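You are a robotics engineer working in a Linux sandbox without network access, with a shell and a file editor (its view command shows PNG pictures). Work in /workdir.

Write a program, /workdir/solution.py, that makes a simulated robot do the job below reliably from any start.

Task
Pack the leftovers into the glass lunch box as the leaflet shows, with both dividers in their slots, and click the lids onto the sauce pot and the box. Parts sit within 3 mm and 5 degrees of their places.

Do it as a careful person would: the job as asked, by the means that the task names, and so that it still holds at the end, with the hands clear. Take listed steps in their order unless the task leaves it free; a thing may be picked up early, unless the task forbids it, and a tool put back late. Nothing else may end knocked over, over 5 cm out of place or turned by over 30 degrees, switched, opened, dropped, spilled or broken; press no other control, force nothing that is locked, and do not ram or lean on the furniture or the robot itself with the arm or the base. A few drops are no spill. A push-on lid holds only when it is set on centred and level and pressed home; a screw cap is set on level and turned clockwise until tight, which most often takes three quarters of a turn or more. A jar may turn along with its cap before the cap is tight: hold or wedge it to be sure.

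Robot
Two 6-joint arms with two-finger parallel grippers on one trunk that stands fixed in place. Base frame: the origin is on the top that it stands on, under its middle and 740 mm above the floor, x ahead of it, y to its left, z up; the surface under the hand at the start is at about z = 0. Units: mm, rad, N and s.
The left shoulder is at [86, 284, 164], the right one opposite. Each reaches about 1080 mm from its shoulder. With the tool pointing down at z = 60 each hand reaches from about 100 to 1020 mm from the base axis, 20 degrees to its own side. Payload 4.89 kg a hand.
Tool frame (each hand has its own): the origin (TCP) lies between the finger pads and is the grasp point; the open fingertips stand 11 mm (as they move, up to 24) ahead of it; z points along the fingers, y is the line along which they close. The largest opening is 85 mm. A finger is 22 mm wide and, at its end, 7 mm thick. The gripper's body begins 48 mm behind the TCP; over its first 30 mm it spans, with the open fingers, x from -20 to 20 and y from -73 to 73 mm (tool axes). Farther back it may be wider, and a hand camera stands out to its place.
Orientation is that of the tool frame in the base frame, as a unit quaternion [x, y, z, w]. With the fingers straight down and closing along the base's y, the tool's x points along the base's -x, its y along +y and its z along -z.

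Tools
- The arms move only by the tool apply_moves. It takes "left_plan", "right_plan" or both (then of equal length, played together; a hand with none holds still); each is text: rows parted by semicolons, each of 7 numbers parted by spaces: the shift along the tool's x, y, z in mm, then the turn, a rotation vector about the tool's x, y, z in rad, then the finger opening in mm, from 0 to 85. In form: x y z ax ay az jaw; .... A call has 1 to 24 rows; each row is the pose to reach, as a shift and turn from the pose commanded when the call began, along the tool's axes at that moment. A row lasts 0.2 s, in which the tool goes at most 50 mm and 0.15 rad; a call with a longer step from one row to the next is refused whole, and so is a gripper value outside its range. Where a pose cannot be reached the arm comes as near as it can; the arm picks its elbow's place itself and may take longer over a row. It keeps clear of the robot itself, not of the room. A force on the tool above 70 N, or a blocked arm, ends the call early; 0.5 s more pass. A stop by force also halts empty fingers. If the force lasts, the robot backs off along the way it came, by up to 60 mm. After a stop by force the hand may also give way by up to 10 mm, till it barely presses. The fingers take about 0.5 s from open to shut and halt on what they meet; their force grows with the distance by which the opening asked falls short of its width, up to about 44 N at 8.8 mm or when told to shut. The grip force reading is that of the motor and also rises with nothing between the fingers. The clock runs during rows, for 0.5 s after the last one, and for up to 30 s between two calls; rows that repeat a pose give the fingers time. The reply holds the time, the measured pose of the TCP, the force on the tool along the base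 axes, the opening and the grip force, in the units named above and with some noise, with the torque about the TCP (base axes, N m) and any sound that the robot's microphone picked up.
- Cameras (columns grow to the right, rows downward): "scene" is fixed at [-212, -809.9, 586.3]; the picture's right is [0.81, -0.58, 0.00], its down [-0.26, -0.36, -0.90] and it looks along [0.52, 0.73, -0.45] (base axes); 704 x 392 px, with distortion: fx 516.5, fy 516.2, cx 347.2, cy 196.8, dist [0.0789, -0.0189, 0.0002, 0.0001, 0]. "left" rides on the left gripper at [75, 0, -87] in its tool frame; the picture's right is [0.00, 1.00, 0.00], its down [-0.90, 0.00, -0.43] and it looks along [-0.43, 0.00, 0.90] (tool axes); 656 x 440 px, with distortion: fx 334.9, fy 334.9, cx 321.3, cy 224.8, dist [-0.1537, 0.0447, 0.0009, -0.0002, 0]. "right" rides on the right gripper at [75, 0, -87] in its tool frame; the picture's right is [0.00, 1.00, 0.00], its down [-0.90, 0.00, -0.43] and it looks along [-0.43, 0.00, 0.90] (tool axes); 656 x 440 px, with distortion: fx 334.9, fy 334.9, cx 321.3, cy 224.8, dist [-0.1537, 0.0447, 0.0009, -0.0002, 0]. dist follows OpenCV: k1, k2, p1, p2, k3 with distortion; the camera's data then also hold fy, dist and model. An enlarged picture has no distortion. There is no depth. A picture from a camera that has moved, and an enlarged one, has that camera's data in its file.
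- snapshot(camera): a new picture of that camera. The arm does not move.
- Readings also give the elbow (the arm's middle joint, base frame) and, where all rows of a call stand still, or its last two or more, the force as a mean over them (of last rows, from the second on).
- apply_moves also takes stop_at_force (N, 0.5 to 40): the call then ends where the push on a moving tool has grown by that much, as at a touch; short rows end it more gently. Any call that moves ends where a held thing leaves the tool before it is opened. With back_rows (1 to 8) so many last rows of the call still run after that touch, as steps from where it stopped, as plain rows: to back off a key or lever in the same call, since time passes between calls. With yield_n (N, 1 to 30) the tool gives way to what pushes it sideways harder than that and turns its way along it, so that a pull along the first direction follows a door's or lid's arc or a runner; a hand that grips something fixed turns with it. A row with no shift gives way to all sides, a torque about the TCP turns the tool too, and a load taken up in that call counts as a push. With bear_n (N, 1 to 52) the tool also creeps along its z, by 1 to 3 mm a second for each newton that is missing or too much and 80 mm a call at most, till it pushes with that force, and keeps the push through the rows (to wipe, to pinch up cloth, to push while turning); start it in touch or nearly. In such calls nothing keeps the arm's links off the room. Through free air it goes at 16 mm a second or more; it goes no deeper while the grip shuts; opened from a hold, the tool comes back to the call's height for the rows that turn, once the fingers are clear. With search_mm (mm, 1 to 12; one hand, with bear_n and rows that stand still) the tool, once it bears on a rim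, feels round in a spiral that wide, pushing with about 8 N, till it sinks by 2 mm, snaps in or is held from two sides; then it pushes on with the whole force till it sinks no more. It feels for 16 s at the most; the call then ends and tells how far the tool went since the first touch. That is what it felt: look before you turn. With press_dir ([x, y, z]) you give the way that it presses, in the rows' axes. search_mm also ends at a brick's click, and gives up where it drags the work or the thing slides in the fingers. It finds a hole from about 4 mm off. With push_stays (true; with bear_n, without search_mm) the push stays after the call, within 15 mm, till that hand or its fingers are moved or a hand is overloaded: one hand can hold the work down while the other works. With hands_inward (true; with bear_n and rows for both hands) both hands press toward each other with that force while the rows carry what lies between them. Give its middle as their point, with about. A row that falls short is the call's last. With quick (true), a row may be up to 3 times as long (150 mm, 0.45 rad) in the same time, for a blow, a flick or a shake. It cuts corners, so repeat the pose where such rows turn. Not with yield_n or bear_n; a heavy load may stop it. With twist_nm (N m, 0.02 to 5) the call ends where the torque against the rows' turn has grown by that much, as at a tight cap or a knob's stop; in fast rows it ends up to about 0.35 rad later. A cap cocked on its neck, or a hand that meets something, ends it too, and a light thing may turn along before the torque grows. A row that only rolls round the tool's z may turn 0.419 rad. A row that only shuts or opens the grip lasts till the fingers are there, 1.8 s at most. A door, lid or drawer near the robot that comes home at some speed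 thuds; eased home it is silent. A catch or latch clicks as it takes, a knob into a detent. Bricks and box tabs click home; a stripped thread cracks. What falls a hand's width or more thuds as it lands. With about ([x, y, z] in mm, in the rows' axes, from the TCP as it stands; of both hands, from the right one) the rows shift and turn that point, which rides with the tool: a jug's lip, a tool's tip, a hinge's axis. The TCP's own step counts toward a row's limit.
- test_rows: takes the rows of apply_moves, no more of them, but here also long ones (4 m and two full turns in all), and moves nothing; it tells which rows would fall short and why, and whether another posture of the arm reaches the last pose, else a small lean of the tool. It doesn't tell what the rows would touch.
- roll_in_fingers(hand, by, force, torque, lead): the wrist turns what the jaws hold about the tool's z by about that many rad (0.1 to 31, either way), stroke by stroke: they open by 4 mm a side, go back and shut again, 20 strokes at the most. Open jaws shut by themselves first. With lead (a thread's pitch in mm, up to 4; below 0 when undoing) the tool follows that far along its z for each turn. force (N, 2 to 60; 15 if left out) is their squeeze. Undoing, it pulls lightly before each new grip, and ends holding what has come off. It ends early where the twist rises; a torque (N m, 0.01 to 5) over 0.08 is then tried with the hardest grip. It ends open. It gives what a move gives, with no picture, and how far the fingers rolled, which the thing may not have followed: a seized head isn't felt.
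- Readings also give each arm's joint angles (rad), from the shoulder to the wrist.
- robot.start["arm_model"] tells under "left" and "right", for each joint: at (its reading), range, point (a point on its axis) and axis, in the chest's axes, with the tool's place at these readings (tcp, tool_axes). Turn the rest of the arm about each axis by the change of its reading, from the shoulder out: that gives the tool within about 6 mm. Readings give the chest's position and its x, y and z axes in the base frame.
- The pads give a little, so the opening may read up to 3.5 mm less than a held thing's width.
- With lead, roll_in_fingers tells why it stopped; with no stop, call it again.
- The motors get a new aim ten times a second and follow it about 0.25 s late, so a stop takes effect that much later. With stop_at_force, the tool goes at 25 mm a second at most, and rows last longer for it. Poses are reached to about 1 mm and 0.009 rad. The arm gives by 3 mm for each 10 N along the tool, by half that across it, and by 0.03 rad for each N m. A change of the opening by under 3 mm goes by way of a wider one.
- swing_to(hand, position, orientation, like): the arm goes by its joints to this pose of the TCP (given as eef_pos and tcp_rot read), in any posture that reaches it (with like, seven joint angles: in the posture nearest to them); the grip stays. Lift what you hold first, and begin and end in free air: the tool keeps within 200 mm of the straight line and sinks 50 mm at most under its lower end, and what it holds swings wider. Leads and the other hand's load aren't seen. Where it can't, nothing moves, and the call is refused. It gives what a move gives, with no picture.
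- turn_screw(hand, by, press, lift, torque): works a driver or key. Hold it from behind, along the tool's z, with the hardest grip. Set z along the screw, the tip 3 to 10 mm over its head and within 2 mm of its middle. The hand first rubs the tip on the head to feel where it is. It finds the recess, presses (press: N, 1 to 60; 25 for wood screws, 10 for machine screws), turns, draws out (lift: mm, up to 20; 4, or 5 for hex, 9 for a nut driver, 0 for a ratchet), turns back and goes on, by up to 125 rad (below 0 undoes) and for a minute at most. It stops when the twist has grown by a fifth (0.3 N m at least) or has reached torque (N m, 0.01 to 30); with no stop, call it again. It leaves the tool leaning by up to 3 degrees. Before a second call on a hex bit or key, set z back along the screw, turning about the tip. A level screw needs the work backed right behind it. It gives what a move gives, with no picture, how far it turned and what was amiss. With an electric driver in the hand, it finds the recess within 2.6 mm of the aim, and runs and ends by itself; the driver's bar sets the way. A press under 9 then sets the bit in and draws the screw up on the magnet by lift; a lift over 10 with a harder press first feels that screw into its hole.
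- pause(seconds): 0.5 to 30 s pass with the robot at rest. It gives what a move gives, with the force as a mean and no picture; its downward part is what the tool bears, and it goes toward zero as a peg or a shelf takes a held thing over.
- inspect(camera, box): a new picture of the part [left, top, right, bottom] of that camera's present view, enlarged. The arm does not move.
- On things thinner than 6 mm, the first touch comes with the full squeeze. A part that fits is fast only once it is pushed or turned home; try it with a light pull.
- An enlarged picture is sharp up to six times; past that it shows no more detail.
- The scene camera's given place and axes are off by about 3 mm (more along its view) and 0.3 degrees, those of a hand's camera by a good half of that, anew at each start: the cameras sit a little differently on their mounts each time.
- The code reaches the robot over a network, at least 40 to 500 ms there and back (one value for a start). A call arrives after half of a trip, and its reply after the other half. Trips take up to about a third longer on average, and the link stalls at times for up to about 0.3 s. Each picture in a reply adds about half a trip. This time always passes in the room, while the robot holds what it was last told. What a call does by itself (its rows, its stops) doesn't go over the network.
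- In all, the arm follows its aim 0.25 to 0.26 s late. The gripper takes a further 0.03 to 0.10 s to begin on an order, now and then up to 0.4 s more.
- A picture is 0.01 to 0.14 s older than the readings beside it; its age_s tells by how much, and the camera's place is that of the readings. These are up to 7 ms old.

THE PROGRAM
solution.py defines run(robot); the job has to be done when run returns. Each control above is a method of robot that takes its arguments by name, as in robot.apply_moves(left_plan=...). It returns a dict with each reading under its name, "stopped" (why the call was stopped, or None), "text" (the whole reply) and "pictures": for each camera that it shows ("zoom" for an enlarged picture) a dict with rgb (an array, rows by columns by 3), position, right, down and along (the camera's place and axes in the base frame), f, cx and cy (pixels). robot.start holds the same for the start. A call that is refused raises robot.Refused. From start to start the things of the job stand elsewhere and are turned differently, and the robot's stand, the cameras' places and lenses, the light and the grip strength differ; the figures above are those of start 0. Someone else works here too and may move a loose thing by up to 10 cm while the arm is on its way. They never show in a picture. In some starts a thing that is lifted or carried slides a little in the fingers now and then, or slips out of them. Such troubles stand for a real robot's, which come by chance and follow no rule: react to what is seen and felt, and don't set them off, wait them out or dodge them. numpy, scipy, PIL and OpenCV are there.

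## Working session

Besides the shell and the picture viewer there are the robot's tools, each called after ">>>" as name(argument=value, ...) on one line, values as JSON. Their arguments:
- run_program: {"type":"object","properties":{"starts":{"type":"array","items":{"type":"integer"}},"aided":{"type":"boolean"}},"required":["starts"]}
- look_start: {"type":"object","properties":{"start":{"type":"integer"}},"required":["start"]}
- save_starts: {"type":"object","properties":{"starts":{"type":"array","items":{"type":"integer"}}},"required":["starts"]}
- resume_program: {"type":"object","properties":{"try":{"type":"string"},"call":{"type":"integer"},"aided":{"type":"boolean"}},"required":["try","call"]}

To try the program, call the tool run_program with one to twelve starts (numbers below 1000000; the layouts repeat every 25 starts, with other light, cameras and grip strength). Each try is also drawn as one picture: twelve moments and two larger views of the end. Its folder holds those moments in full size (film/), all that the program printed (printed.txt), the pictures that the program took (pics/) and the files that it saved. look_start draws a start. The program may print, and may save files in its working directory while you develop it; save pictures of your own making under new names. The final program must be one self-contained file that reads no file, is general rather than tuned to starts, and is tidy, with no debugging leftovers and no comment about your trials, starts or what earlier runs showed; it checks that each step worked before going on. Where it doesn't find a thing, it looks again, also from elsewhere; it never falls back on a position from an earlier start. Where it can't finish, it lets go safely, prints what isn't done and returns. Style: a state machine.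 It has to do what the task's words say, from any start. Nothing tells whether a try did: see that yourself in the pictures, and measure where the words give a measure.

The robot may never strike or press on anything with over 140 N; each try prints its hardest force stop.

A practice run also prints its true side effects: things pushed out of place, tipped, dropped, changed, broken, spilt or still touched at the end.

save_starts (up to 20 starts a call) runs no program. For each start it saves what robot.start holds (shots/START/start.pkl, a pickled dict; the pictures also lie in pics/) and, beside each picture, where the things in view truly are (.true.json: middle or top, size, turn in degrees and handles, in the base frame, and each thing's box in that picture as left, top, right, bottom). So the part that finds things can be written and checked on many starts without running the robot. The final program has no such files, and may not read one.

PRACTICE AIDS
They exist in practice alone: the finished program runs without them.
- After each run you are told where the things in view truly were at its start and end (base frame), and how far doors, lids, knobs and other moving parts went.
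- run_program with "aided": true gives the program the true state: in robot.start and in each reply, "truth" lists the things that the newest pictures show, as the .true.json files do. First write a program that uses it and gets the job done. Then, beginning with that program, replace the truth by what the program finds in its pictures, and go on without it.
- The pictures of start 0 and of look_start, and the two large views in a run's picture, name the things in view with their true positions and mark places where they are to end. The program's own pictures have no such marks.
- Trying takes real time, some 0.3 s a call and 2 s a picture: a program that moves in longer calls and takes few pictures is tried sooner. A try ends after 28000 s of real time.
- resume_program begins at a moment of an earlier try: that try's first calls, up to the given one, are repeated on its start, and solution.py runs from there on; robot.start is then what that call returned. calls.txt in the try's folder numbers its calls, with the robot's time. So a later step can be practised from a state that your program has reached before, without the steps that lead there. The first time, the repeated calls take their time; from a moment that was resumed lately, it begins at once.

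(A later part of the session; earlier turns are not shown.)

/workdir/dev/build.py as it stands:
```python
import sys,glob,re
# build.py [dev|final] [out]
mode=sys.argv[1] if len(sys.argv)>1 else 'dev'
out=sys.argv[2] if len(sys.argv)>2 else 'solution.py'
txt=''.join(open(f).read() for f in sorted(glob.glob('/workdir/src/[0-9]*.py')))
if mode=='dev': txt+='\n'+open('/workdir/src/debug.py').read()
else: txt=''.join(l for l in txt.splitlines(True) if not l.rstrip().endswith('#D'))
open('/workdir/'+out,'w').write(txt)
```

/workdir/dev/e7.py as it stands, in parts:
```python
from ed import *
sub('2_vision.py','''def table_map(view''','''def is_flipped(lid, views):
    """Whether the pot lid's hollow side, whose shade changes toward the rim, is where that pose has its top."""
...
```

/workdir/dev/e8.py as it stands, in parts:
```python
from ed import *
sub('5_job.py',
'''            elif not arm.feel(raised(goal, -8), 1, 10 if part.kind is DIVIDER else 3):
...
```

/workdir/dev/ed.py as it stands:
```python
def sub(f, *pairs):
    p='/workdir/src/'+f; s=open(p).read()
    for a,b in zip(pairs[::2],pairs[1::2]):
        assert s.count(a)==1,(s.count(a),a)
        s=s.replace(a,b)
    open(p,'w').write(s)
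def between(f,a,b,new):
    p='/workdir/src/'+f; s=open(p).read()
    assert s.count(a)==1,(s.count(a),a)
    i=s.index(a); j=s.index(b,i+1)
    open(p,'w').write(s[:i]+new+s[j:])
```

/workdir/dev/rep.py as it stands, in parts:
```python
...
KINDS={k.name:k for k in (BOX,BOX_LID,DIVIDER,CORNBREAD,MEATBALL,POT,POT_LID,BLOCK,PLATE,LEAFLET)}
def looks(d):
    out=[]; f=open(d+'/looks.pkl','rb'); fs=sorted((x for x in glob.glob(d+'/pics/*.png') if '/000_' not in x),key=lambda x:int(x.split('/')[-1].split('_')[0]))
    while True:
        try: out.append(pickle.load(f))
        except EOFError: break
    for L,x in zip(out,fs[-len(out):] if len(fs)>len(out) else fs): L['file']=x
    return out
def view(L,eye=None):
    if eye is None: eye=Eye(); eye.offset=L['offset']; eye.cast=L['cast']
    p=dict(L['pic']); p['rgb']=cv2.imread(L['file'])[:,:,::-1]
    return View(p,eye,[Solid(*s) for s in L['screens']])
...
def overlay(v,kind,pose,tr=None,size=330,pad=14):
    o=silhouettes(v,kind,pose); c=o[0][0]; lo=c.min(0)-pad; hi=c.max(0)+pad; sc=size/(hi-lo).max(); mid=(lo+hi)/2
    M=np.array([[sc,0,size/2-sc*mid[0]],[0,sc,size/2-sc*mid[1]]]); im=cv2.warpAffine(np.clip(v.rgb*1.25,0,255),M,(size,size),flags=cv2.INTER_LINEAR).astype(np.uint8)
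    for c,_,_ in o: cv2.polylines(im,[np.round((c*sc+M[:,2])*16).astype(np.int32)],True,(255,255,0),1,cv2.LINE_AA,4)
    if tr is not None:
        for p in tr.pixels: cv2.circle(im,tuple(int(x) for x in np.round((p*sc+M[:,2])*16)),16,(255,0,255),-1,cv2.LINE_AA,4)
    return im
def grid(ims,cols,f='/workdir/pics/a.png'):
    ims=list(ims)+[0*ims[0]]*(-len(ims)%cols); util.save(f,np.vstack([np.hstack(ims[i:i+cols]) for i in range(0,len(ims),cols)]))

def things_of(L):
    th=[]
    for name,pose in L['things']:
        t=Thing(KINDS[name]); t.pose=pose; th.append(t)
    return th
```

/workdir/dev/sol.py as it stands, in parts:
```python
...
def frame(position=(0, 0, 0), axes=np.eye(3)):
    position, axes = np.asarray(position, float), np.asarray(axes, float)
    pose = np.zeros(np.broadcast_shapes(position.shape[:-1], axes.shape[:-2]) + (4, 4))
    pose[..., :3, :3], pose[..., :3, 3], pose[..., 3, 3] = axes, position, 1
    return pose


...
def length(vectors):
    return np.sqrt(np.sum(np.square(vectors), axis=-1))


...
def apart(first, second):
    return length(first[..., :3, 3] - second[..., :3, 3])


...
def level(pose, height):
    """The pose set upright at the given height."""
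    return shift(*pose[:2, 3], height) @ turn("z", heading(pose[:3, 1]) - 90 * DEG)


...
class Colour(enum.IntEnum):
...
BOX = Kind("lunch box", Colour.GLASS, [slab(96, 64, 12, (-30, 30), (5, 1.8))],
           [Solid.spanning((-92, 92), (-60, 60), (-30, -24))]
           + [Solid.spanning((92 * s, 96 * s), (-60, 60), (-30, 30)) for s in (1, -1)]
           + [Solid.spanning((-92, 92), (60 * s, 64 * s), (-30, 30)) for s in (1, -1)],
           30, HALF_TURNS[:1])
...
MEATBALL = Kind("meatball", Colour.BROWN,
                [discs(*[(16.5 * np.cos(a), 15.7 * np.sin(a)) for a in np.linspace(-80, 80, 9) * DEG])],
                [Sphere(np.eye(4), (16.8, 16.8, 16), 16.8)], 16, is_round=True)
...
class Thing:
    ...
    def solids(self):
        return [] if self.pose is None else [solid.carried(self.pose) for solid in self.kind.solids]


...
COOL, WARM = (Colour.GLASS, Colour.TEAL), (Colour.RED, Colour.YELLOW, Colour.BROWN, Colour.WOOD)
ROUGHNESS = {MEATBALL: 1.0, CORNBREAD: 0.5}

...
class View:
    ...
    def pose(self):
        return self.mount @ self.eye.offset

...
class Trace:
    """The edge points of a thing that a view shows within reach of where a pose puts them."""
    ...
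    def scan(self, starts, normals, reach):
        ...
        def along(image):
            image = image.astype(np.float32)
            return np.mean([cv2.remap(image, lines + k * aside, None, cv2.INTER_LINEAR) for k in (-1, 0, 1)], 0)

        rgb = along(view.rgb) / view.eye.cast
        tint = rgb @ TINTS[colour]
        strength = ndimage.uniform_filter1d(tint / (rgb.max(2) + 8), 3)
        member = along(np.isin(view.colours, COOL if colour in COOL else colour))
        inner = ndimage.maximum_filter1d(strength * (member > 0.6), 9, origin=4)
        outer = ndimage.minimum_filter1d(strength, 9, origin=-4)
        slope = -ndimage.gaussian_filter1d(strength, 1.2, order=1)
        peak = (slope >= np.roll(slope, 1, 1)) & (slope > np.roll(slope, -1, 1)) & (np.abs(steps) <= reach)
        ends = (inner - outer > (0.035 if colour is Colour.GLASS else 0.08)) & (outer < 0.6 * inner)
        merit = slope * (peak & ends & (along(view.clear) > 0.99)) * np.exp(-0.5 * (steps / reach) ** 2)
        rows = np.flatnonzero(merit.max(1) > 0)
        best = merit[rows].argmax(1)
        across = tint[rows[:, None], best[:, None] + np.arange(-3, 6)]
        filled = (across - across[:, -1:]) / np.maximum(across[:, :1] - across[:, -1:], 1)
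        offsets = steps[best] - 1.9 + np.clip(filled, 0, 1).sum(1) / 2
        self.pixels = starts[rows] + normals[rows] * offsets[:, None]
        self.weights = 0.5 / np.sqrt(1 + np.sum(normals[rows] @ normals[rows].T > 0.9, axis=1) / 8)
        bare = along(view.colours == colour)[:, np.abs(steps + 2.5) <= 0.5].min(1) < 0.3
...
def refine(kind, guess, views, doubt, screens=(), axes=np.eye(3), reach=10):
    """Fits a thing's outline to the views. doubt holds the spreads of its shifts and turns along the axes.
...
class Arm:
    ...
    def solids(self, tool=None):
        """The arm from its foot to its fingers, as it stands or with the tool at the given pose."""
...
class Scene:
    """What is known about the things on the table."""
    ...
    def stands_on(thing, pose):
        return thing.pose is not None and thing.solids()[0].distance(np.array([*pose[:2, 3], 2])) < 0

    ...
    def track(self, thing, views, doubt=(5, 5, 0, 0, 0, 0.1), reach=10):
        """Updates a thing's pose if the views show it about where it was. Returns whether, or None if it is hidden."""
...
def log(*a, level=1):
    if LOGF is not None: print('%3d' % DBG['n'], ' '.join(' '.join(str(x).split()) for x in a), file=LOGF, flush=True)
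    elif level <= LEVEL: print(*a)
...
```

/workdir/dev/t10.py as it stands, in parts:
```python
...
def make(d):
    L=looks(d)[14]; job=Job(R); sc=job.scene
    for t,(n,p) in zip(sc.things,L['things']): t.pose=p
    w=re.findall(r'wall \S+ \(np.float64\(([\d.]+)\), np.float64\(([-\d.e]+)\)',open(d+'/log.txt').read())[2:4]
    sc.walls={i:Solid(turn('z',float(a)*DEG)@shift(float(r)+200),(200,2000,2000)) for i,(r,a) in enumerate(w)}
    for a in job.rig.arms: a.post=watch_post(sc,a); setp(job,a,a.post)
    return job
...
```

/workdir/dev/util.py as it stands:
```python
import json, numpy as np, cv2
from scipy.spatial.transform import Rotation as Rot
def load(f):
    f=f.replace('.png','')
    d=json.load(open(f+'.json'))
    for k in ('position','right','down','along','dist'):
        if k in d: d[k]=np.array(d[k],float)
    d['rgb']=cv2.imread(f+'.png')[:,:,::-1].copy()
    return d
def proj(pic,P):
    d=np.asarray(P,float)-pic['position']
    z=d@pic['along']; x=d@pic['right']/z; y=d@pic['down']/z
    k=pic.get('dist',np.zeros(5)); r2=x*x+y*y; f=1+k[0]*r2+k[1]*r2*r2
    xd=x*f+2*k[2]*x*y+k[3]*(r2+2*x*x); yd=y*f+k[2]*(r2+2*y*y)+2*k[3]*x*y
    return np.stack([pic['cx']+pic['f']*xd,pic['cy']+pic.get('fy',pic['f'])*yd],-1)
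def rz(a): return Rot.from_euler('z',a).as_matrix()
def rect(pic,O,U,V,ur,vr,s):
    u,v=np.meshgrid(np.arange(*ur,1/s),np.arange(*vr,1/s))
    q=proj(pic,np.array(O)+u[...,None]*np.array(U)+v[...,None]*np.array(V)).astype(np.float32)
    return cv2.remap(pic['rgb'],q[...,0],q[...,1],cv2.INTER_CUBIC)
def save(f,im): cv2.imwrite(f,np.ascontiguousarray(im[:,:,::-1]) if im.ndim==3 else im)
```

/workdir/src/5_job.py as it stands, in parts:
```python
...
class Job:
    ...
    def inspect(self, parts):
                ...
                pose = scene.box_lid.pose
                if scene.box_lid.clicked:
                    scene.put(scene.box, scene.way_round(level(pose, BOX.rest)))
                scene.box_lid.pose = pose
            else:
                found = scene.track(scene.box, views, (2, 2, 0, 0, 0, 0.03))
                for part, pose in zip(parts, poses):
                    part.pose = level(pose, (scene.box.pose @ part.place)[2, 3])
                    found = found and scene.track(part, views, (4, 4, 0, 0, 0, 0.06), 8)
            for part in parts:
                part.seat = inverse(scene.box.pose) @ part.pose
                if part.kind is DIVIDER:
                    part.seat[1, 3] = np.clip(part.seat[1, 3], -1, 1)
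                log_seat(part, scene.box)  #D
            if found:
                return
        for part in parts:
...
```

```bash
cd /workdir && sed -n 150,275p src/1_geometry.py
```

```text
    """A ball whose radius is the rounding."""

    def distance(self, points):
        return length(points - self.pose[:3, 3]) - self.rounding

    def hides(self, eye, points, margin):
        share = np.clip((points - eye) @ (self.pose[:3, 3] - eye) / length(points - eye) ** 2, 0, 1)
        return self.distance(eye + share[:, None] * (points - eye)) < margin + 1


# ---------------------------------------------------------------------------------------------- things

class Colour(enum.IntEnum):
    PLAIN, OTHER, GLASS, TEAL, RED, YELLOW, BROWN, WOOD = range(8)


def rings(*levels):
    """Corner points of level rounded rectangles, each given as half length, half width, corner radius, height."""
    points = []
    for half_x, half_y, radius, z in levels:
        for quarter, signs in enumerate([(1, 1), (-1, 1), (-1, -1), (1, -1)]):
            middle = np.multiply(signs, (half_x - radius, half_y - radius))
            for angle in (quarter + np.linspace(0, 1, 9 if radius > 5 else 4)) * np.pi / 2:
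                points.append([*(middle + radius * np.array([np.cos(angle), np.sin(angle)])), z])
    return np.array(points)[np.unique(np.round(points, 3), axis=0, return_index=True)[1]]


def discs(*levels):
    return rings(*[(radius, radius, radius, z) for radius, z in levels])


def slab(half_x, half_y, radius, heights, bevels):
    """Corner points of a block with rounded edges; heights and bevels are those of its bottom and top."""
    steps = [(bevel * (1 - np.cos(angle)), height + way * bevel * (1 - np.sin(angle)))
             for height, bevel, way in zip(heights, bevels, (1, -1)) for angle in np.linspace(0, np.pi / 2, 4)]
    return rings(*[(half_x - inset, half_y - inset, radius - inset, z) for inset, z in steps])


class Kind:
    """Looks and bulk of a sort of thing, in a frame at its middle.

    hulls are its coloured convex parts, seen only through the window if it has one; solids are what it fills;
    rest is the height of its middle over what it stands on; twins are the turns that leave it unchanged, and
    a round kind is also unchanged by any turn about its z axis.
    """

    def __init__(self, name, colour, hulls, solids, rest, twins=(), is_round=False, window=None):
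        self.name, self.colour, self.hulls, self.solids, self.rest = name, colour, hulls, solids, rest
        self.is_round, self.window = is_round, window
        self.twins = turn("z", np.arange(0, 360, 10) * DEG) if is_round else np.stack([np.eye(4), *twins])
        self.radius = max(length(solid.skin(50)[:, :2]).max() for solid in solids)

    def underside(self, pose):
        return min(solid.carried(pose).skin(12)[:, 2].min() for solid in self.solids)

    def in_sight(self, poses, eye):
        """For each pose, which of the patches the window lets an eye see."""
        if self.window is None:
            return True
        points = self.patches[0]
        rays = mapped(inverse(poses), [eye]) - points
        crossings = points + rays * (self.window[0, 2] - points[:, 2:]) / np.maximum(rays[..., 2:], 1e-6)
        return length(crossings[..., :2]) < self.window[:, 0].max()

    def patches(self):
        """Evenly spread points on the coloured surface, and their normals scaled by the area they stand for."""
        shells = [ConvexHull(hull) for hull in self.hulls]
        corners = np.concatenate([shell.points[shell.simplices] for shell in shells])
        normals = np.concatenate([shell.equations[:, :3] for shell in shells])
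        areas = length(np.cross(corners[:, 1] - corners[:, 0], corners[:, 2] - corners[:, 0])) / 2
        dice = np.random.default_rng(0)
        faces = dice.choice(len(areas), 4000, p=areas / areas.sum())
        points = np.einsum("nk,nkd->nd", dice.dirichlet(np.ones(3), len(faces)), corners[faces])
        features = np.hstack([points, normals[faces] * self.radius / 4])
        chosen, gaps, owner = [], np.full(len(faces), np.inf), np.zeros(len(faces), int)
        for index in range(160):
            chosen.append(gaps.argmax())
            new_gaps = length(features - features[chosen[-1]])
            owner[new_gaps < gaps], gaps = index, np.minimum(gaps, new_gaps)
        middles = np.array([points[owner == index].mean(0) for index in range(len(chosen))])
        return middles, normals[faces[chosen]] * (np.bincount(owner) * areas.sum() / len(faces))[:, None]


HALF_TURNS = [turn(axis, np.pi) for axis in "zxy"]
STANCES = [np.eye(4), turn("y", 90 * DEG)]
SHEET = shift(x=-96) @ turn("y", -62 * DEG)
BOX_FLOOR, BOX_RIM, PLATE_WELL, RACK_SLOT = 6, 60, 5, 24

BOX = Kind("lunch box", Colour.GLASS, [slab(96, 64, 12, (-30, 30), (5, 1.8))],
           [Solid.spanning((-92, 92), (-60, 60), (-30, -24))]
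           + [Solid.spanning((92 * s, 96 * s), (-60, 60), (-30, 30)) for s in (1, -1)]
           + [Solid.spanning((-92, 92), (60 * s, 64 * s), (-30, 30)) for s in (1, -1)],
           30, HALF_TURNS[:1])
BOX_LID = Kind("box lid", Colour.TEAL, [slab(100, 68, 15.5, (-20.5, -6.5), (3, 2.3))],
               [Solid.spanning((-100, 100), (-68, 68), (-20.5, -6.5), 15),
                Solid.spanning((-42, 42), (-7, 7), (-6.5, 20.5))], 20.5, HALF_TURNS[:1])
DIVIDER = Kind("divider", Colour.TEAL, [slab(2, 58.8, 1.2, (-24.5, 24.5), (1.2, 1.2))],
               [Solid(np.eye(4), (2, 59, 24.5))], 24.5, HALF_TURNS)
CORNBREAD = Kind("cornbread", Colour.YELLOW, [slab(20, 38, 4, (-17, 17), (4, 4))],
                 [Solid(np.eye(4), (20, 38, 17))], 17, HALF_TURNS)
MEATBALL = Kind("meatball", Colour.BROWN,
                [discs(*[(16.5 * np.cos(a), 15.7 * np.sin(a)) for a in np.linspace(-80, 80, 9) * DEG])],
                [Sphere(np.eye(4), (16.8, 16.8, 16), 16.8)], 16, is_round=True)
POT = Kind("sauce pot", Colour.RED, [discs((20.3, 12), (20.3, 12.2))], [Solid(np.eye(4), (22, 22, 18), 22)], 18,
           is_round=True, window=discs((20.2, 18.2)))
POT_LID = Kind("pot lid", Colour.RED, [slab(25, 25, 25, (-5.5, 5.5), (0.8, 0.8))],
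               [Solid(np.eye(4), (25, 25, 5.5), 25)], 5.5, is_round=True)
BLOCK = Kind("drying block", Colour.WOOD, [rings((45, 35, 2, -12), (45, 35, 2, -6), (33, 35, 2, 10))],
             [Solid.spanning((-45, 45), (-35, 35), (-12, -6))]
             + [Solid.spanning((15 * s, 33 * s), (-35, 35), (-6, 12)) for s in (1, -1)], 12, HALF_TURNS[:1])
FULL_BLOCK = Kind("drying block with both dividers", Colour.TEAL,
                  [DIVIDER.hulls[0] + (RACK_SLOT * s, 0, 18.5) for s in (1, -1)], BLOCK.solids, 12)
PLATE = Kind("plate", Colour.PLAIN, [],
             [Solid.spanning((-90, 90), (-90, 90), (-9.5, -4.5), 90)]
             + [rim.carried(turn("z", angle)) for angle in np.arange(0, 360, 18) * DEG
                for rim in (Solid(shift(100.5), (4.5, 16, 9.5)),
                            Solid(shift(92, 0, 0.5) @ turn("y", -45 * DEG), (10, 15, 3.5)))], 9.5)
LEAFLET = Kind("leaflet", Colour.TEAL,
               [mapped(SHEET @ shift(up, left), rings((high, wide, 4, 0), (high, wide, 4, 0.2)))
                for up, left, high, wide in [(50, 135, 22, 32), (59, 0, 29, 44), (48, -136, 35, 50)]],
               [Solid(SHEET @ shift(150, 0, -2), (152, 212, 3)),
                Solid.bar((45, 0, 265), (96, 0, 0), 3, 212)], 0)


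class Thing:
```

```bash
cd /workdir && python3 dev/build.py dev dev/sol.py && cat > dev/y1.py <<'E'
from rep import *
import re
data=[]
for d in sorted(glob.glob('/workdir/runs/0[23]*_start*')):
    if int(d.split('/')[-1][:3])<27: continue
    try: txt=open(d+'/log.txt').read(); Ls=looks(d)
    except Exception as e: continue
    for L in Ls:
        if 'file' not in L or 'zoom' in L['file'] or L['tool'][2,3]>330 or L['n']<40: continue
        balls=[t for t in L['truth'] if t['name']=='meatball' and t['centre'][2]<24]
        th=things_of(L)
        for t in balls:
            c=np.array(t['centre']); mine=[x for x in th if x.kind is MEATBALL and x.pose is not None and length(x.pose[:3,3]-c)<16]
            if not mine or length((L['tool'][:3,3]-c)[:2])>110: continue
            if not re.search(r'^ *%d fit track meatball'%L['n'],txt,re.M): continue
            box=[x for x in th if x.kind is BOX][0]
            data.append(dict(L={k:v for k,v in L.items()},t=t,i=th.index(mine[0]),run=d.split('/')[-1],inbox=Scene.stands_on(box,frame(c))))
pickle.dump(data,open('/workdir/dev/balls2.pkl','wb'))
import collections
print(len(data),collections.Counter((x['t']['tilt'],bool(x['inbox'])) for x in data))
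ims=[];seen=collections.Counter()
for x in data:
    if x['t']['tilt']>20:
        k=(x['run'],x['t']['tilt'],bool(x['inbox'])); seen[k]+=1
        if seen[k]>2: continue
        v=view(x['L']); im=overlay(v,MEATBALL,frame(x['t']['centre']),size=160,pad=10); cv2.putText(im,'%s %d'%(x['run'][9:],x['t']['tilt']),(2,12),0,.4,(255,255,255)); ims.append(im)
grid(ims[:48],8)
E
cd dev && python3 y1.py
```

```text
1790 Counter({(0, True): 1202, (0, False): 469, (107, True): 33, (39, True): 30, (73, True): 21, (107, False): 18, (73, False): 10, (39, False): 4, (141, True): 3})
```

View /workdir/pics/a.png

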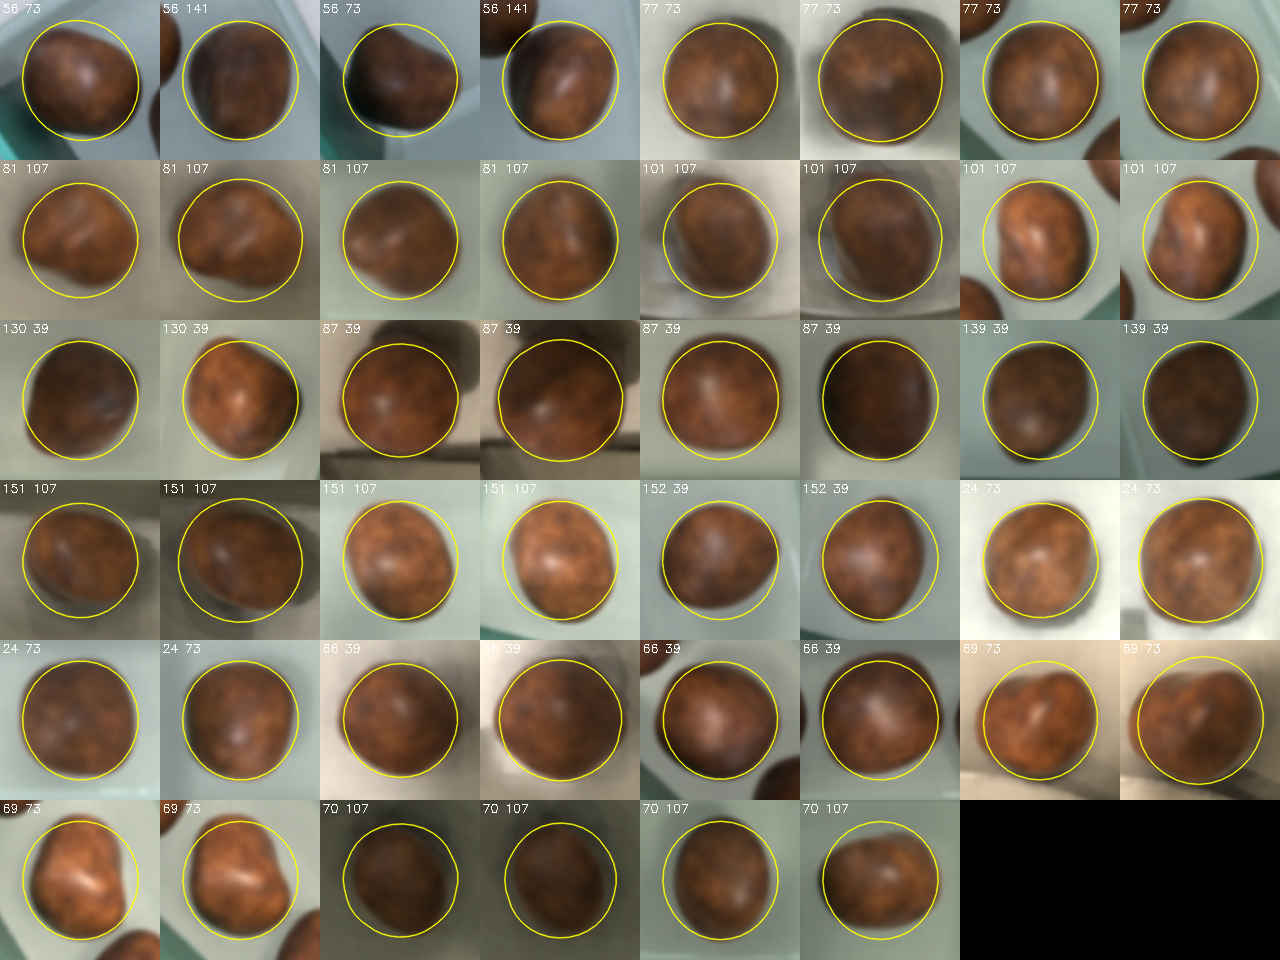

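```bash
cd /workdir/dev && nproc && cat > y2.py <<'E'
from rep import *
import multiprocessing as mp
data=pickle.load(open('balls2.pkl','rb'))
data=[x for i,x in enumerate(data) if x['t']['tilt']>20 or i%2==0]
RS=(1.0,1.5,2.0,2.5)
def f(x):
    v=view(x['L']); th=things_of(x['L']); me=th[x['i']]; sol=[s for t in th if t is not me for s in t.solids()]
    c=np.array(x['t']['centre']); rng=np.random.default_rng(int(c.sum()*7)%1000); out=[]
    g=frame(c+np.r_[rng.normal(0,2.5,2),0]); a=rng.uniform(0,7); far=frame(c+rng.uniform(9,30)*np.array([np.cos(a),np.sin(a),0]))
    others=[np.array(t['centre']) for t in x['L']['truth'] if t['name']=='meatball']
    for r in RS:
        ROUGHNESS[MEATBALL]=r
        p,q=refine(MEATBALL,g,[v],(4,4,0,0,0,0),sol,reach=8)
        p2,q2=refine(MEATBALL,far,[v],(4,4,0,0,0,0),sol,reach=8)
        out.append((length((p[:3,3]-c)[:2]),-1 if q is None else q,min(length((p2[:3,3]-o)[:2]) for o in others),-1 if q2 is None else q2))
    return out
with mp.Pool(4) as P: R=np.array(P.map(f,data,20))
tip=np.array([x['t']['tilt']>20 for x in data]); ib=np.array([x['inbox'] for x in data])
for nm,m in (('up table',~tip&~ib),('up box',~tip&ib),('tip table',tip&~ib),('tip box',tip&ib)):
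    for k,r in enumerate(RS):
        e,q,e2,q2=R[m,k].T
        print(nm,m.sum(),r,'err rms %.2f p95 %.1f max %.1f'%(np.sqrt((e**2).mean()),np.percentile(e,95),e.max()),'q min %.2f p5 %.2f'%(q.min(),np.percentile(q,5)),'rej',(q<=.6).sum(),'| far: right %d wrong-accepted %d'%(((e2<4)&(q2>.6)).sum(),((e2>4)&(q2>.6)).sum()))
E
time python3 y2.py
```

```text
2
up table 232 1.0 err rms 1.09 p95 2.0 max 3.6 q min -1.00 p5 0.90 rej 9 | far: right 89 wrong-accepted 0
up table 232 1.5 err rms 1.08 p95 2.0 max 3.6 q min -1.00 p5 0.92 rej 9 | far: right 88 wrong-accepted 1
up table 232 2.0 err rms 1.07 p95 2.0 max 3.6 q min -1.00 p5 0.92 rej 9 | far: right 86 wrong-accepted 1
up table 232 2.5 err rms 1.07 p95 2.0 max 3.6 q min -1.00 p5 0.92 rej 9 | far: right 86 wrong-accepted 1
up box 601 1.0 err rms 0.98 p95 1.6 max 5.8 q min -1.00 p5 0.84 rej 1 | far: right 75 wrong-accepted 260
up box 601 1.5 err rms 0.97 p95 1.6 max 5.8 q min -1.00 p5 0.86 rej 1 | far: right 96 wrong-accepted 312
up box 601 2.0 err rms 0.96 p95 1.6 max 5.8 q min -1.00 p5 0.86 rej 1 | far: right 111 wrong-accepted 324
up box 601 2.5 err rms 0.95 p95 1.6 max 5.8 q min -1.00 p5 0.86 rej 1 | far: right 119 wrong-accepted 321
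tip table 32 1.0 err rms 2.08 p95 3.6 max 4.0 q min 0.53 p5 0.55 rej 7 | far: right 13 wrong-accepted 0
tip table 32 1.5 err rms 1.86 p95 3.7 max 4.5 q min 0.58 p5 0.60 rej 2 | far: right 13 wrong-accepted 0
tip table 32 2.0 err rms 1.24 p95 2.5 max 2.9 q min 0.60 p5 0.67 rej 0 | far: right 16 wrong-accepted 1
tip table 32 2.5 err rms 1.03 p95 1.8 max 2.0 q min 0.67 p5 0.84 rej 0 | far: right 18 wrong-accepted 0
tip box 87 1.0 err rms 1.38 p95 2.4 max 2.8 q min 0.71 p5 0.74 rej 0 | far: right 2 wrong-accepted 36
tip box 87 1.5 err rms 1.29 p95 2.1 max 2.6 q min 0.79 p5 0.84 rej 0 | far: right 3 wrong-accepted 47
tip box 87 2.0 err rms 1.15 p95 2.0 max 2.4 q min 0.84 p5 0.89 rej 0 | far: right 4 wrong-accepted 49
tip box 87 2.5 err rms 1.08 p95 1.8 max 2.0 q min 0.90 p5 0.92 rej 0 | far: right 5 wrong-accepted 54
real	3m19.271s
user	6m28.659s
sys	0m2.352s
```

```bash
cd /workdir/dev && cat > y3.py <<'E'
from rep import *
data=pickle.load(open('balls2.pkl','rb'))
data=[x for i,x in enumerate(data) if x['inbox'] and i%14==0]
ROUGHNESS[MEATBALL]=2.5; ims=[]
for x in data:
    v=view(x['L']); th=things_of(x['L']); me=th[x['i']]; sol=[s for t in th if t is not me for s in t.solids()]
    c=np.array(x['t']['centre']); rng=np.random.default_rng(int(c.sum()*7)%1000); out=[]
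    g=frame(c+np.r_[rng.normal(0,2.5,2),0]); a=rng.uniform(0,7); far=frame(c+rng.uniform(9,30)*np.array([np.cos(a),np.sin(a),0]))
    others=[np.array(t['centre']) for t in x['L']['truth'] if t['name']=='meatball']
    p2,q2=refine(MEATBALL,far,[v],(4,4,0,0,0,0),sol,reach=8)
    e=min(length((p2[:3,3]-o)[:2]) for o in others)
    if e>4 and q2 and q2>.6:
        im=overlay(v,MEATBALL,p2,Trace(v,MEATBALL,p2,4.5,sol),size=200,pad=45); cv2.putText(im,'e%.0f q%.2f moved %.0f n%d'%(e,q2,apart(p2,far),len(others)),(2,12),0,.45,(255,255,255)); ims.append(im)
        if len(ims)==18: break
grid(ims,6)
E
python3 y3.py
```

```text
(no output)
```

View /workdir/pics/a.png

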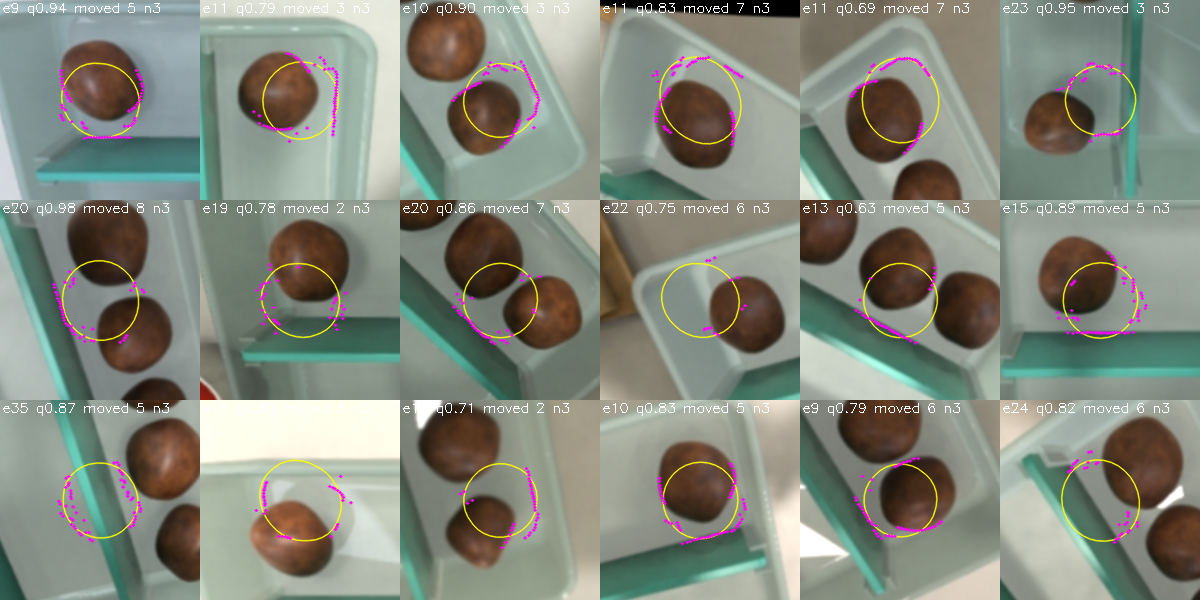

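```bash
cd /workdir/dev && cp sol.py sol_old.py && python3 - <<'E'
from ed import *
sub('2_vision.py','''        ends = (inner - outer > (0.035 if colour is Colour.GLASS else 0.08)) & (outer < 0.6 * inner)
''','''        ends = (inner > 0) & (inner - outer > (0.035 if colour is Colour.GLASS else 0.08)) & (outer < 0.6 * inner)
''','ROUGHNESS = {MEATBALL: 1.0,','ROUGHNESS = {MEATBALL: 2.5,')
E
cd .. && python3 dev/build.py dev dev/sol.py && cd dev && cat > y4.py <<'E'
from rep import *
import sol_old as O, re, multiprocessing as mp, collections
OK={k.name:k for k in (O.BOX,O.BOX_LID,O.DIVIDER,O.CORNBREAD,O.MEATBALL,O.POT,O.POT_LID)}
jobs=[]
for d in sorted(glob.glob('/workdir/runs/03[01248]_start*')):
    txt=open(d+'/log.txt').read(); Ls={L['n']:L for L in looks(d)}
    for m in re.finditer(r'^ *(\d+) fit track (cornbread|sauce pot|pot lid|meatball) \[([^\]]*)\] tilt 0.0 q (\S+) ERR \[([^\]]*)\].*truetilt (\d+)',txt,re.M):
        n=int(m[1]); e=np.array(m[5].split(),float)
        if n in Ls and n>40 and Ls[n]['tool'][2,3]<380 and length(e)<5 and (m[2]!='meatball' or n%3==0 or int(m[6])>20): jobs.append((Ls[n],m[2],np.array(m[3].split(),float),e,d.split('/')[-1],int(m[6])))
def f(j):
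    L,name,p,e,run,tl=j; v=view(L); th=things_of(L); K=KINDS[name]; c=p-e*(1,1,0)
    me=min((t for t in th if t.kind is K and t.pose is not None),key=lambda t:length(t.pose[:3,3]-p)); sol=[s for t in th if t is not me for s in t.solids()]
    rng=np.random.default_rng(int(abs(c.sum())*7)%1000); a=rng.uniform(0,7)
    g=frame(c+np.r_[rng.normal(0,2,2),0],level(me.pose,0)[:3,:3]); far=frame(c+rng.uniform(9,30)*np.array([np.cos(a),np.sin(a),0]),g[:3,:3])
    others=[c]+[t.pose[:3,3] for t in th if t.kind is K and t.pose is not None and t is not me]; out=[]
    for M,k in ((O,OK[name]),(S,K)):
        p1,q=M.refine(k,g,[v],(4,4,0,0,0,.06*(not K.is_round)),sol,reach=8); p2,q2=M.refine(k,far,[v],(4,4,0,0,0,.06*(not K.is_round)),sol,reach=8)
        out.append((length(p1[:3,3]-c),-1 if q is None else q,min(length((p2[:3,3]-o)[:2]) for o in others),-1 if q2 is None else q2))
    return name+(' box' if Scene.stands_on(th[3],g) else ' table')+' tipped'*(tl>20),out
with mp.Pool(2) as P: res=P.map(f,jobs,20)
G=collections.defaultdict(list)
for (k,o),j in zip(res,jobs):
    G[k].append(o)
    if o[1][1]<.7 and o[0][1]>o[1][1]+.03: print('worse',k,j[4],j[0]['n'],np.round(o,2).tolist())
for k in sorted(G):
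    for i in (0,1):
        e,q,e2,q2=np.array(G[k])[:,i].T; ok=q>=0
        print('%-22s'%k,len(e),'old new'.split()[i],'rms %.2f max %.1f'%(np.sqrt((e[ok]**2).mean()),e[ok].max()),'q min %.2f p5 %.2f'%(q[ok].min(),np.percentile(q[ok],5)),'hidden',(~ok).sum(),'rej',(ok&(q<=.6)).sum(),'| far: right %d wrong %d'%(((e2<4)&(q2>.6)).sum(),((e2>4)&(q2>.6)).sum()))
E
time OMP_NUM_THREADS=1 OPENBLAS_NUM_THREADS=1 python3 y4.py
```

```text
worse meatball box 032_start112 177 [[0.42, 0.92, 38.93, 0.84], [0.85, 0.62, 28.46, 0.0]]
worse meatball box 032_start112 201 [[0.58, 0.93, 15.87, 0.74], [0.6, 0.68, 26.37, 0.0]]
worse meatball box 032_start137 174 [[1.01, 0.84, 15.73, 0.6], [1.23, 0.69, 19.65, 0.05]]
cornbread box          101 old rms 0.85 max 1.9 q min 1.00 p5 1.00 hidden 0 rej 0 | far: right 10 wrong 49
cornbread box          101 new rms 0.85 max 1.9 q min 0.98 p5 1.00 hidden 0 rej 0 | far: right 29 wrong 21
cornbread table        139 old rms 0.77 max 1.4 q min 0.98 p5 1.00 hidden 0 rej 0 | far: right 74 wrong 14
cornbread table        139 new rms 0.77 max 1.4 q min 0.98 p5 1.00 hidden 0 rej 0 | far: right 74 wrong 14
meatball box           166 old rms 0.97 max 2.0 q min 0.69 p5 0.83 hidden 0 rej 0 | far: right 20 wrong 68
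meatball box           166 new rms 0.92 max 1.8 q min 0.62 p5 0.75 hidden 0 rej 0 | far: right 46 wrong 0
meatball box tipped    35 old rms 1.38 max 2.5 q min 0.73 p5 0.74 hidden 0 rej 0 | far: right 3 wrong 12
meatball box tipped    35 new rms 1.01 max 1.8 q min 0.73 p5 0.78 hidden 0 rej 0 | far: right 7 wrong 0
meatball table         104 old rms 0.96 max 1.8 q min 0.92 p5 0.97 hidden 0 rej 0 | far: right 42 wrong 0
meatball table         104 new rms 0.93 max 1.8 q min 0.93 p5 0.97 hidden 0 rej 0 | far: right 44 wrong 0
meatball table tipped  22 old rms 2.44 max 4.0 q min 0.53 p5 0.53 hidden 0 rej 7 | far: right 7 wrong 0
meatball table tipped  22 new rms 0.93 max 1.7 q min 0.83 p5 0.86 hidden 0 rej 0 | far: right 10 wrong 3
pot lid box            109 old rms 0.93 max 1.9 q min 0.82 p5 0.88 hidden 0 rej 0 | far: right 8 wrong 1
pot lid box            109 new rms 0.93 max 1.9 q min 0.82 p5 0.88 hidden 0 rej 0 | far: right 41 wrong 0
pot lid table          102 old rms 0.85 max 1.7 q min 0.93 p5 0.95 hidden 0 rej 0 | far: right 54 wrong 0
pot lid table          102 new rms 0.85 max 1.7 q min 0.93 p5 0.95 hidden 0 rej 0 | far: right 55 wrong 0
sauce pot box          50 old rms 0.86 max 1.5 q min 0.86 p5 0.93 hidden 0 rej 0 | far: right 2 wrong 0
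sauce pot box          50 new rms 0.86 max 1.5 q min 0.86 p5 0.93 hidden 0 rej 0 | far: right 13 wrong 0
sauce pot table        102 old rms 0.90 max 2.0 q min 0.91 p5 0.98 hidden 0 rej 0 | far: right 51 wrong 0
sauce pot table        102 new rms 0.90 max 2.0 q min 0.91 p5 0.98 hidden 0 rej 0 | far: right 51 wrong 0
real	2m30.756s
user	4m45.948s
sys	0m4.394s
```

```bash
cd /workdir/dev && cat > y5.py <<'E'
from rep import *
data=pickle.load(open('balls2.pkl','rb'))
ims=[]
pal=np.array([(200,200,200),(60,60,60),(170,230,210),(0,150,140),(255,0,0),(255,255,0),(150,80,20),(220,170,90)],np.float32)
for x in data:
    if (x['run'],x['L']['n']) in (('032_start112',177),('032_start112',201),('032_start137',174)):
        v=view(x['L']); th=things_of(x['L']); me=th[x['i']]; sol=[s for t in th if t is not me for s in t.solids()]
        p,q=refine(MEATBALL,frame(x['t']['centre']),[v],(4,4,0,0,0,0),sol,reach=8); print(x['run'],q)
        if q<.8:
            tr=Trace(v,MEATBALL,p,4.5,sol); ims.append(overlay(v,MEATBALL,p,tr,size=260,pad=15)); c=v.colours; v.rgb=pal[c]/1.25; ims.append(overlay(v,MEATBALL,p,tr,size=260,pad=15))
grid(ims,4)
E
python3 y5.py
```

```text
032_start112 0.632183908045977
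032_start112 1.0
032_start112 0.686046511627907
032_start112 0.7222222222222222
032_start137 0.6931818181818182
```

View /workdir/pics/a.png

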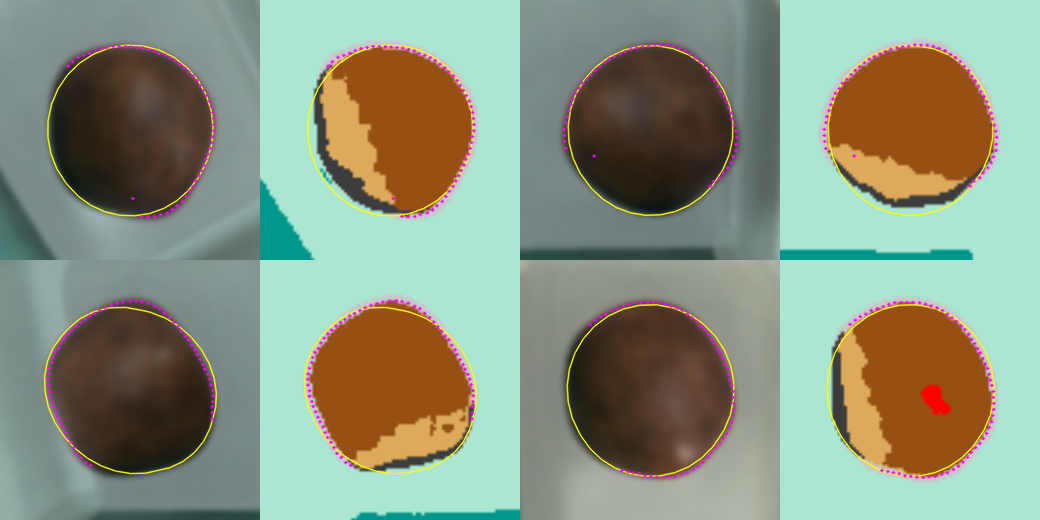

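```bash
cd /workdir/dev && python3 - <<'E'
from ed import *
sub('2_vision.py','''        ends = (inner > 0) & (inner - outer > (0.035 if colour is Colour.GLASS else 0.08)) & (outer < 0.6 * inner)
''','''        ends = (inner - outer > (0.035 if colour is Colour.GLASS else 0.08)) & (outer < 0.6 * inner)
        if colour in WARM:
            warm_or_shaded = along(np.isin(view.colours, (*WARM, Colour.OTHER)))
            ends &= ndimage.maximum_filter1d(warm_or_shaded, 9, origin=4) > 0.6
''')
E
cd .. && python3 dev/build.py dev dev/sol.py && cd dev && time OMP_NUM_THREADS=1 OPENBLAS_NUM_THREADS=1 python3 y4.py
```

```text
cornbread box          101 old rms 0.85 max 1.9 q min 1.00 p5 1.00 hidden 0 rej 0 | far: right 10 wrong 49
cornbread box          101 new rms 0.85 max 1.9 q min 1.00 p5 1.00 hidden 0 rej 0 | far: right 29 wrong 22
cornbread table        139 old rms 0.77 max 1.4 q min 0.98 p5 1.00 hidden 0 rej 0 | far: right 74 wrong 14
cornbread table        139 new rms 0.77 max 1.4 q min 0.98 p5 1.00 hidden 0 rej 0 | far: right 74 wrong 14
meatball box           166 old rms 0.97 max 2.0 q min 0.69 p5 0.83 hidden 0 rej 0 | far: right 20 wrong 68
meatball box           166 new rms 0.93 max 1.8 q min 0.70 p5 0.82 hidden 0 rej 0 | far: right 47 wrong 0
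meatball box tipped    35 old rms 1.38 max 2.5 q min 0.73 p5 0.74 hidden 0 rej 0 | far: right 3 wrong 12
meatball box tipped    35 new rms 1.00 max 1.8 q min 0.87 p5 0.89 hidden 0 rej 0 | far: right 7 wrong 0
meatball table         104 old rms 0.96 max 1.8 q min 0.92 p5 0.97 hidden 0 rej 0 | far: right 42 wrong 0
meatball table         104 new rms 0.93 max 1.8 q min 0.93 p5 0.97 hidden 0 rej 0 | far: right 44 wrong 0
meatball table tipped  22 old rms 2.44 max 4.0 q min 0.53 p5 0.53 hidden 0 rej 7 | far: right 7 wrong 0
meatball table tipped  22 new rms 0.93 max 1.7 q min 0.83 p5 0.86 hidden 0 rej 0 | far: right 10 wrong 3
pot lid box            109 old rms 0.93 max 1.9 q min 0.82 p5 0.88 hidden 0 rej 0 | far: right 8 wrong 1
pot lid box            109 new rms 0.93 max 1.9 q min 0.82 p5 0.88 hidden 0 rej 0 | far: right 41 wrong 0
pot lid table          102 old rms 0.85 max 1.7 q min 0.93 p5 0.95 hidden 0 rej 0 | far: right 54 wrong 0
pot lid table          102 new rms 0.85 max 1.7 q min 0.93 p5 0.95 hidden 0 rej 0 | far: right 55 wrong 0
sauce pot box          50 old rms 0.86 max 1.5 q min 0.86 p5 0.93 hidden 0 rej 0 | far: right 2 wrong 0
sauce pot box          50 new rms 0.86 max 1.5 q min 0.86 p5 0.93 hidden 0 rej 0 | far: right 13 wrong 0
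sauce pot table        102 old rms 0.90 max 2.0 q min 0.91 p5 0.98 hidden 0 rej 0 | far: right 51 wrong 0
sauce pot table        102 new rms 0.90 max 2.0 q min 0.91 p5 0.98 hidden 0 rej 0 | far: right 51 wrong 0
real	2m26.318s
user	4m43.439s
sys	0m3.352s
```

```bash
cd /workdir/dev && python3 - <<'E'
from ed import *
sub('5_job.py','scene.track(part, views, (4, 4, 0, 0, 0, 0.06), 8)','scene.track(part, views, (6, 6, 0, 0, 0, 0.06), 8)')
E
cd .. && awk '$1>=37 && $1<=80' runs/038_start65/log.txt | cut -c1-170; for r in 030 031 032 034 038; do for f in runs/${r}_start*/log.txt; do echo -n "$(grep -c RIM $f) "; done; done
```

```text
 37 test every row is in reach
 37 grasp right cost 39/15 open 20 tilt 0
 38 mv r 87.8 12 [319.3, 156.5, 158.8] F [-0.8, -0.1, 0.0] g 20.0 0.0
 39 fit track divider [312.7 97.8 30.5] tilt 0.0 q 0.96 ERR [-1.3 0.8 -0.5] y0.2 truetilt 0
 40 mv r 90.4 6 [313.0, 99.3, 96.8] F [0.0, 0.0, -0.1] g 20.0 0.1
 41 fit track divider [311. 98.2 30.5] tilt 0.0 q 0.96 ERR [-3. 1.2 -0.5] y0.2 truetilt 0
 42 mv r 92.2 2 [312.3, 97.1, 97.0] F [1.3, -0.2, -0.2] g 20.0 0.0
 43 mv r 93.4 2 [310.0, 98.8, 96.5] F [0.4, -0.2, 1.2] g 20.0 0.2
 44 mv r 94.6 2 [310.8, 98.4, 97.0] F [0.2, 0.0, -0.9] g 20.0 0.1
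 45 mv r 97.0 8 [311.5, 97.8, 59.0] F [-0.4, 0.9, 0.4] g 20.0 0.1 stop_at_force=4
 46 mv r 98.6 3 [311.4, 97.8, 58.8] F [0.6, 0.3, 0.5] g 3.9 32.0
 47 mv r 100.4 5 [311.2, 97.3, 83.6] F [0.3, -0.4, -0.4] g 3.9 31.7
 48 mv r 102.0 4 [310.5, 97.7, 123.7] F [-0.1, -0.3, 0.4] g 3.9 32.0
 48 STATE CARRY divider 102.0
 49 mv r 105.6 14 [356.0, -15.8, 127.5] F [0.0, 0.0, -0.1] g 3.9 31.5
 50 fit track lunch box [387. -19.5 30. ] tilt 0.0 q 1.0 ERR [-1. 0.5 0. ] y0.2 truetilt 0
 51 fit held divider [355.6 -15.5 98.8] tilt 0.4 q 0.83 ERR [-0.4 2.5 -0.2] y-0.0 truetilt 0
 51 fit prior divider [356.2 -15.5 99.2] tilt 0.4 q 0.83 ERR [0.2 2.5 0.2] y-0.0 truetilt 0
 51 landing [0. 0. 0.] 180 0 0.0
 52 mv r 109.7 2 [356.9, -17.2, 117.8] F [0.5, -0.3, 0.1] g 3.9 31.8
 53 mv r 110.9 2 [356.8, -17.3, 118.8] F [-0.2, 0.6, -0.2] g 3.9 31.8
 54 mv r 112.1 2 [357.4, -16.5, 117.5] F [0.4, 0.5, -0.2] g 3.9 31.8
 55 mv r 113.3 2 [357.0, -17.4, 117.4] F [0.1, -1.1, -1.0] g 3.9 31.8
 55 STATE SET_IN divider 113.3
 56 mv r 115.2 7 [357.2, -16.8, 111.9] F [0.7, 0.6, 0.3] g 3.9 32.0 stop_at_force=4 stopped in row 5 (right hand): the force on the tool changed by as much as was asked; 
 56 RIM 0
 57 mv r 116.4 2 [355.9, -16.5, 117.0] F [-0.2, -0.2, 0.5] g 3.9 31.4
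 58 mv r 117.6 2 [357.5, -16.0, 117.7] F [1.1, 0.3, 0.5] g 3.9 32.3
 59 mv r 119.6 7 [357.2, -16.0, 110.8] F [0.1, 0.7, 0.5] g 3.9 31.7 stop_at_force=4 stopped in row 6 (right hand): the force on the tool changed by as much as was asked; 
 59 RIM 1.2
 60 mv r 120.8 2 [357.1, -19.6, 117.5] F [-0.3, 0.0, 0.1] g 3.9 32.1
 61 mv r 122.0 2 [356.6, -18.4, 117.5] F [-1.0, -1.0, -0.8] g 3.9 31.5
 62 mv r 123.8 7 [356.6, -18.3, 112.8] F [0.2, 0.2, 1.0] g 3.9 32.3 stop_at_force=4 stopped in row 5 (right hand): the force on the tool changed by as much as was asked; 
 62 RIM -1.2
 63 mv r 125.1 2 [356.8, -16.8, 116.8] F [-0.1, -0.6, -0.5] g 3.9 32.0
 64 mv r 126.3 2 [357.3, -16.9, 117.7] F [-0.1, 0.3, -0.6] g 3.9 32.5
 65 mv r 128.3 7 [357.4, -16.8, 111.5] F [0.3, -0.4, -0.3] g 3.9 32.0 stop_at_force=4 stopped in row 6 (right hand): the force on the tool changed by as much as was asked
 65 RIM 0.4
 66 mv r 129.5 2 [356.6, -18.3, 117.4] F [-0.3, -0.9, -0.5] g 3.9 31.8
 67 mv r 130.7 2 [357.0, -17.5, 117.3] F [0.4, 0.4, -0.5] g 3.9 32.4
 68 mv r 131.8 2 [356.9, -17.5, 117.2] F [0.2, 1.0, 0.2] g 3.9 31.6
 69 mv r 133.6 6 [357.4, -18.3, 112.3] F [-0.2, 0.1, 0.7] g 3.9 32.3 stop_at_force=4 stopped in row 4 (right hand): the force on the tool changed by as much as was asked;
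 69 RIM -0.4
 70 mv r 134.8 2 [357.0, -15.3, 116.8] F [0.8, 0.8, 0.2] g 3.9 32.4
 71 mv r 136.0 2 [357.0, -15.2, 117.6] F [-1.3, 0.8, 0.1] g 3.9 31.4
 72 mv r 138.2 7 [357.3, -14.8, 105.3] F [0.1, -0.1, 0.1] g 3.9 32.2 stop_at_force=4
 73 mv r 140.8 9 [357.5, -15.1, 62.0] F [-0.5, 0.6, 0.0] g 3.9 31.4 stop_at_force=9
 74 mv r 143.4 11 [357.6, -14.6, 59.0] F [-0.2, -0.8, 1.5] g 3.9 32.1 stop_at_force=10 stopped in row 9 (right hand): the force on the tool changed by as much as was aske
 74 touch at [ 0.3 0.2 -0.2]
 75 mv r 145.1 3 [356.7, -14.3, 58.7] F [-0.2, -0.2, 0.0] g 12.0 0.1
 76 mv r 147.1 6 [357.5, -15.4, 108.5] F [-0.5, 0.1, 0.2] g 12.0 0.1
 76 STATE CHECK divider 147.1
 77 mv r 148.5 3 [354.3, -49.0, 144.1] F [0.1, 0.2, 0.2] g 85.1 0.0
 78 fit track lunch box [386.9 -19.4 30. ] tilt 0.0 q 1.0 ERR [-1.1 0.6 0. ] y0.1 truetilt 0
 78 fit track divider [356.7 -14.9 30.5] tilt 0.0 q 1.0 ERR [-0.3 2.1 -0.5] y0.0 truetilt 0
 78 SEAT divider seen [0.4 1.4 0. ] TRUE [-0.1 -0.3 0.5] yaw 0.0 tilt 0
 78 STATE CHOOSE divider 148.5
 78 STATE PICK divider 148.5
 79 test every row is in reach
 79 grasp right cost 41/15 open 20 tilt 0
 80 mv r 153.6 14 [325.5, 205.2, 159.4] F [-0.2, -0.6, 0.3] g 20.3 0.0
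0 1 0 0 0 2 0 0 0 3 0 0 0 2 0 0 0 0 0 1 2 0 0 0 0 0 0 1 0 0 0 4 0 1 0 0 2 0 0 4 0 0 0 5 0 0 0 0 0 0 0 0 
```

```bash
cd /workdir && python3 dev/build.py dev && python3 -m py_compile solution.py
```

```text
(no output)
```

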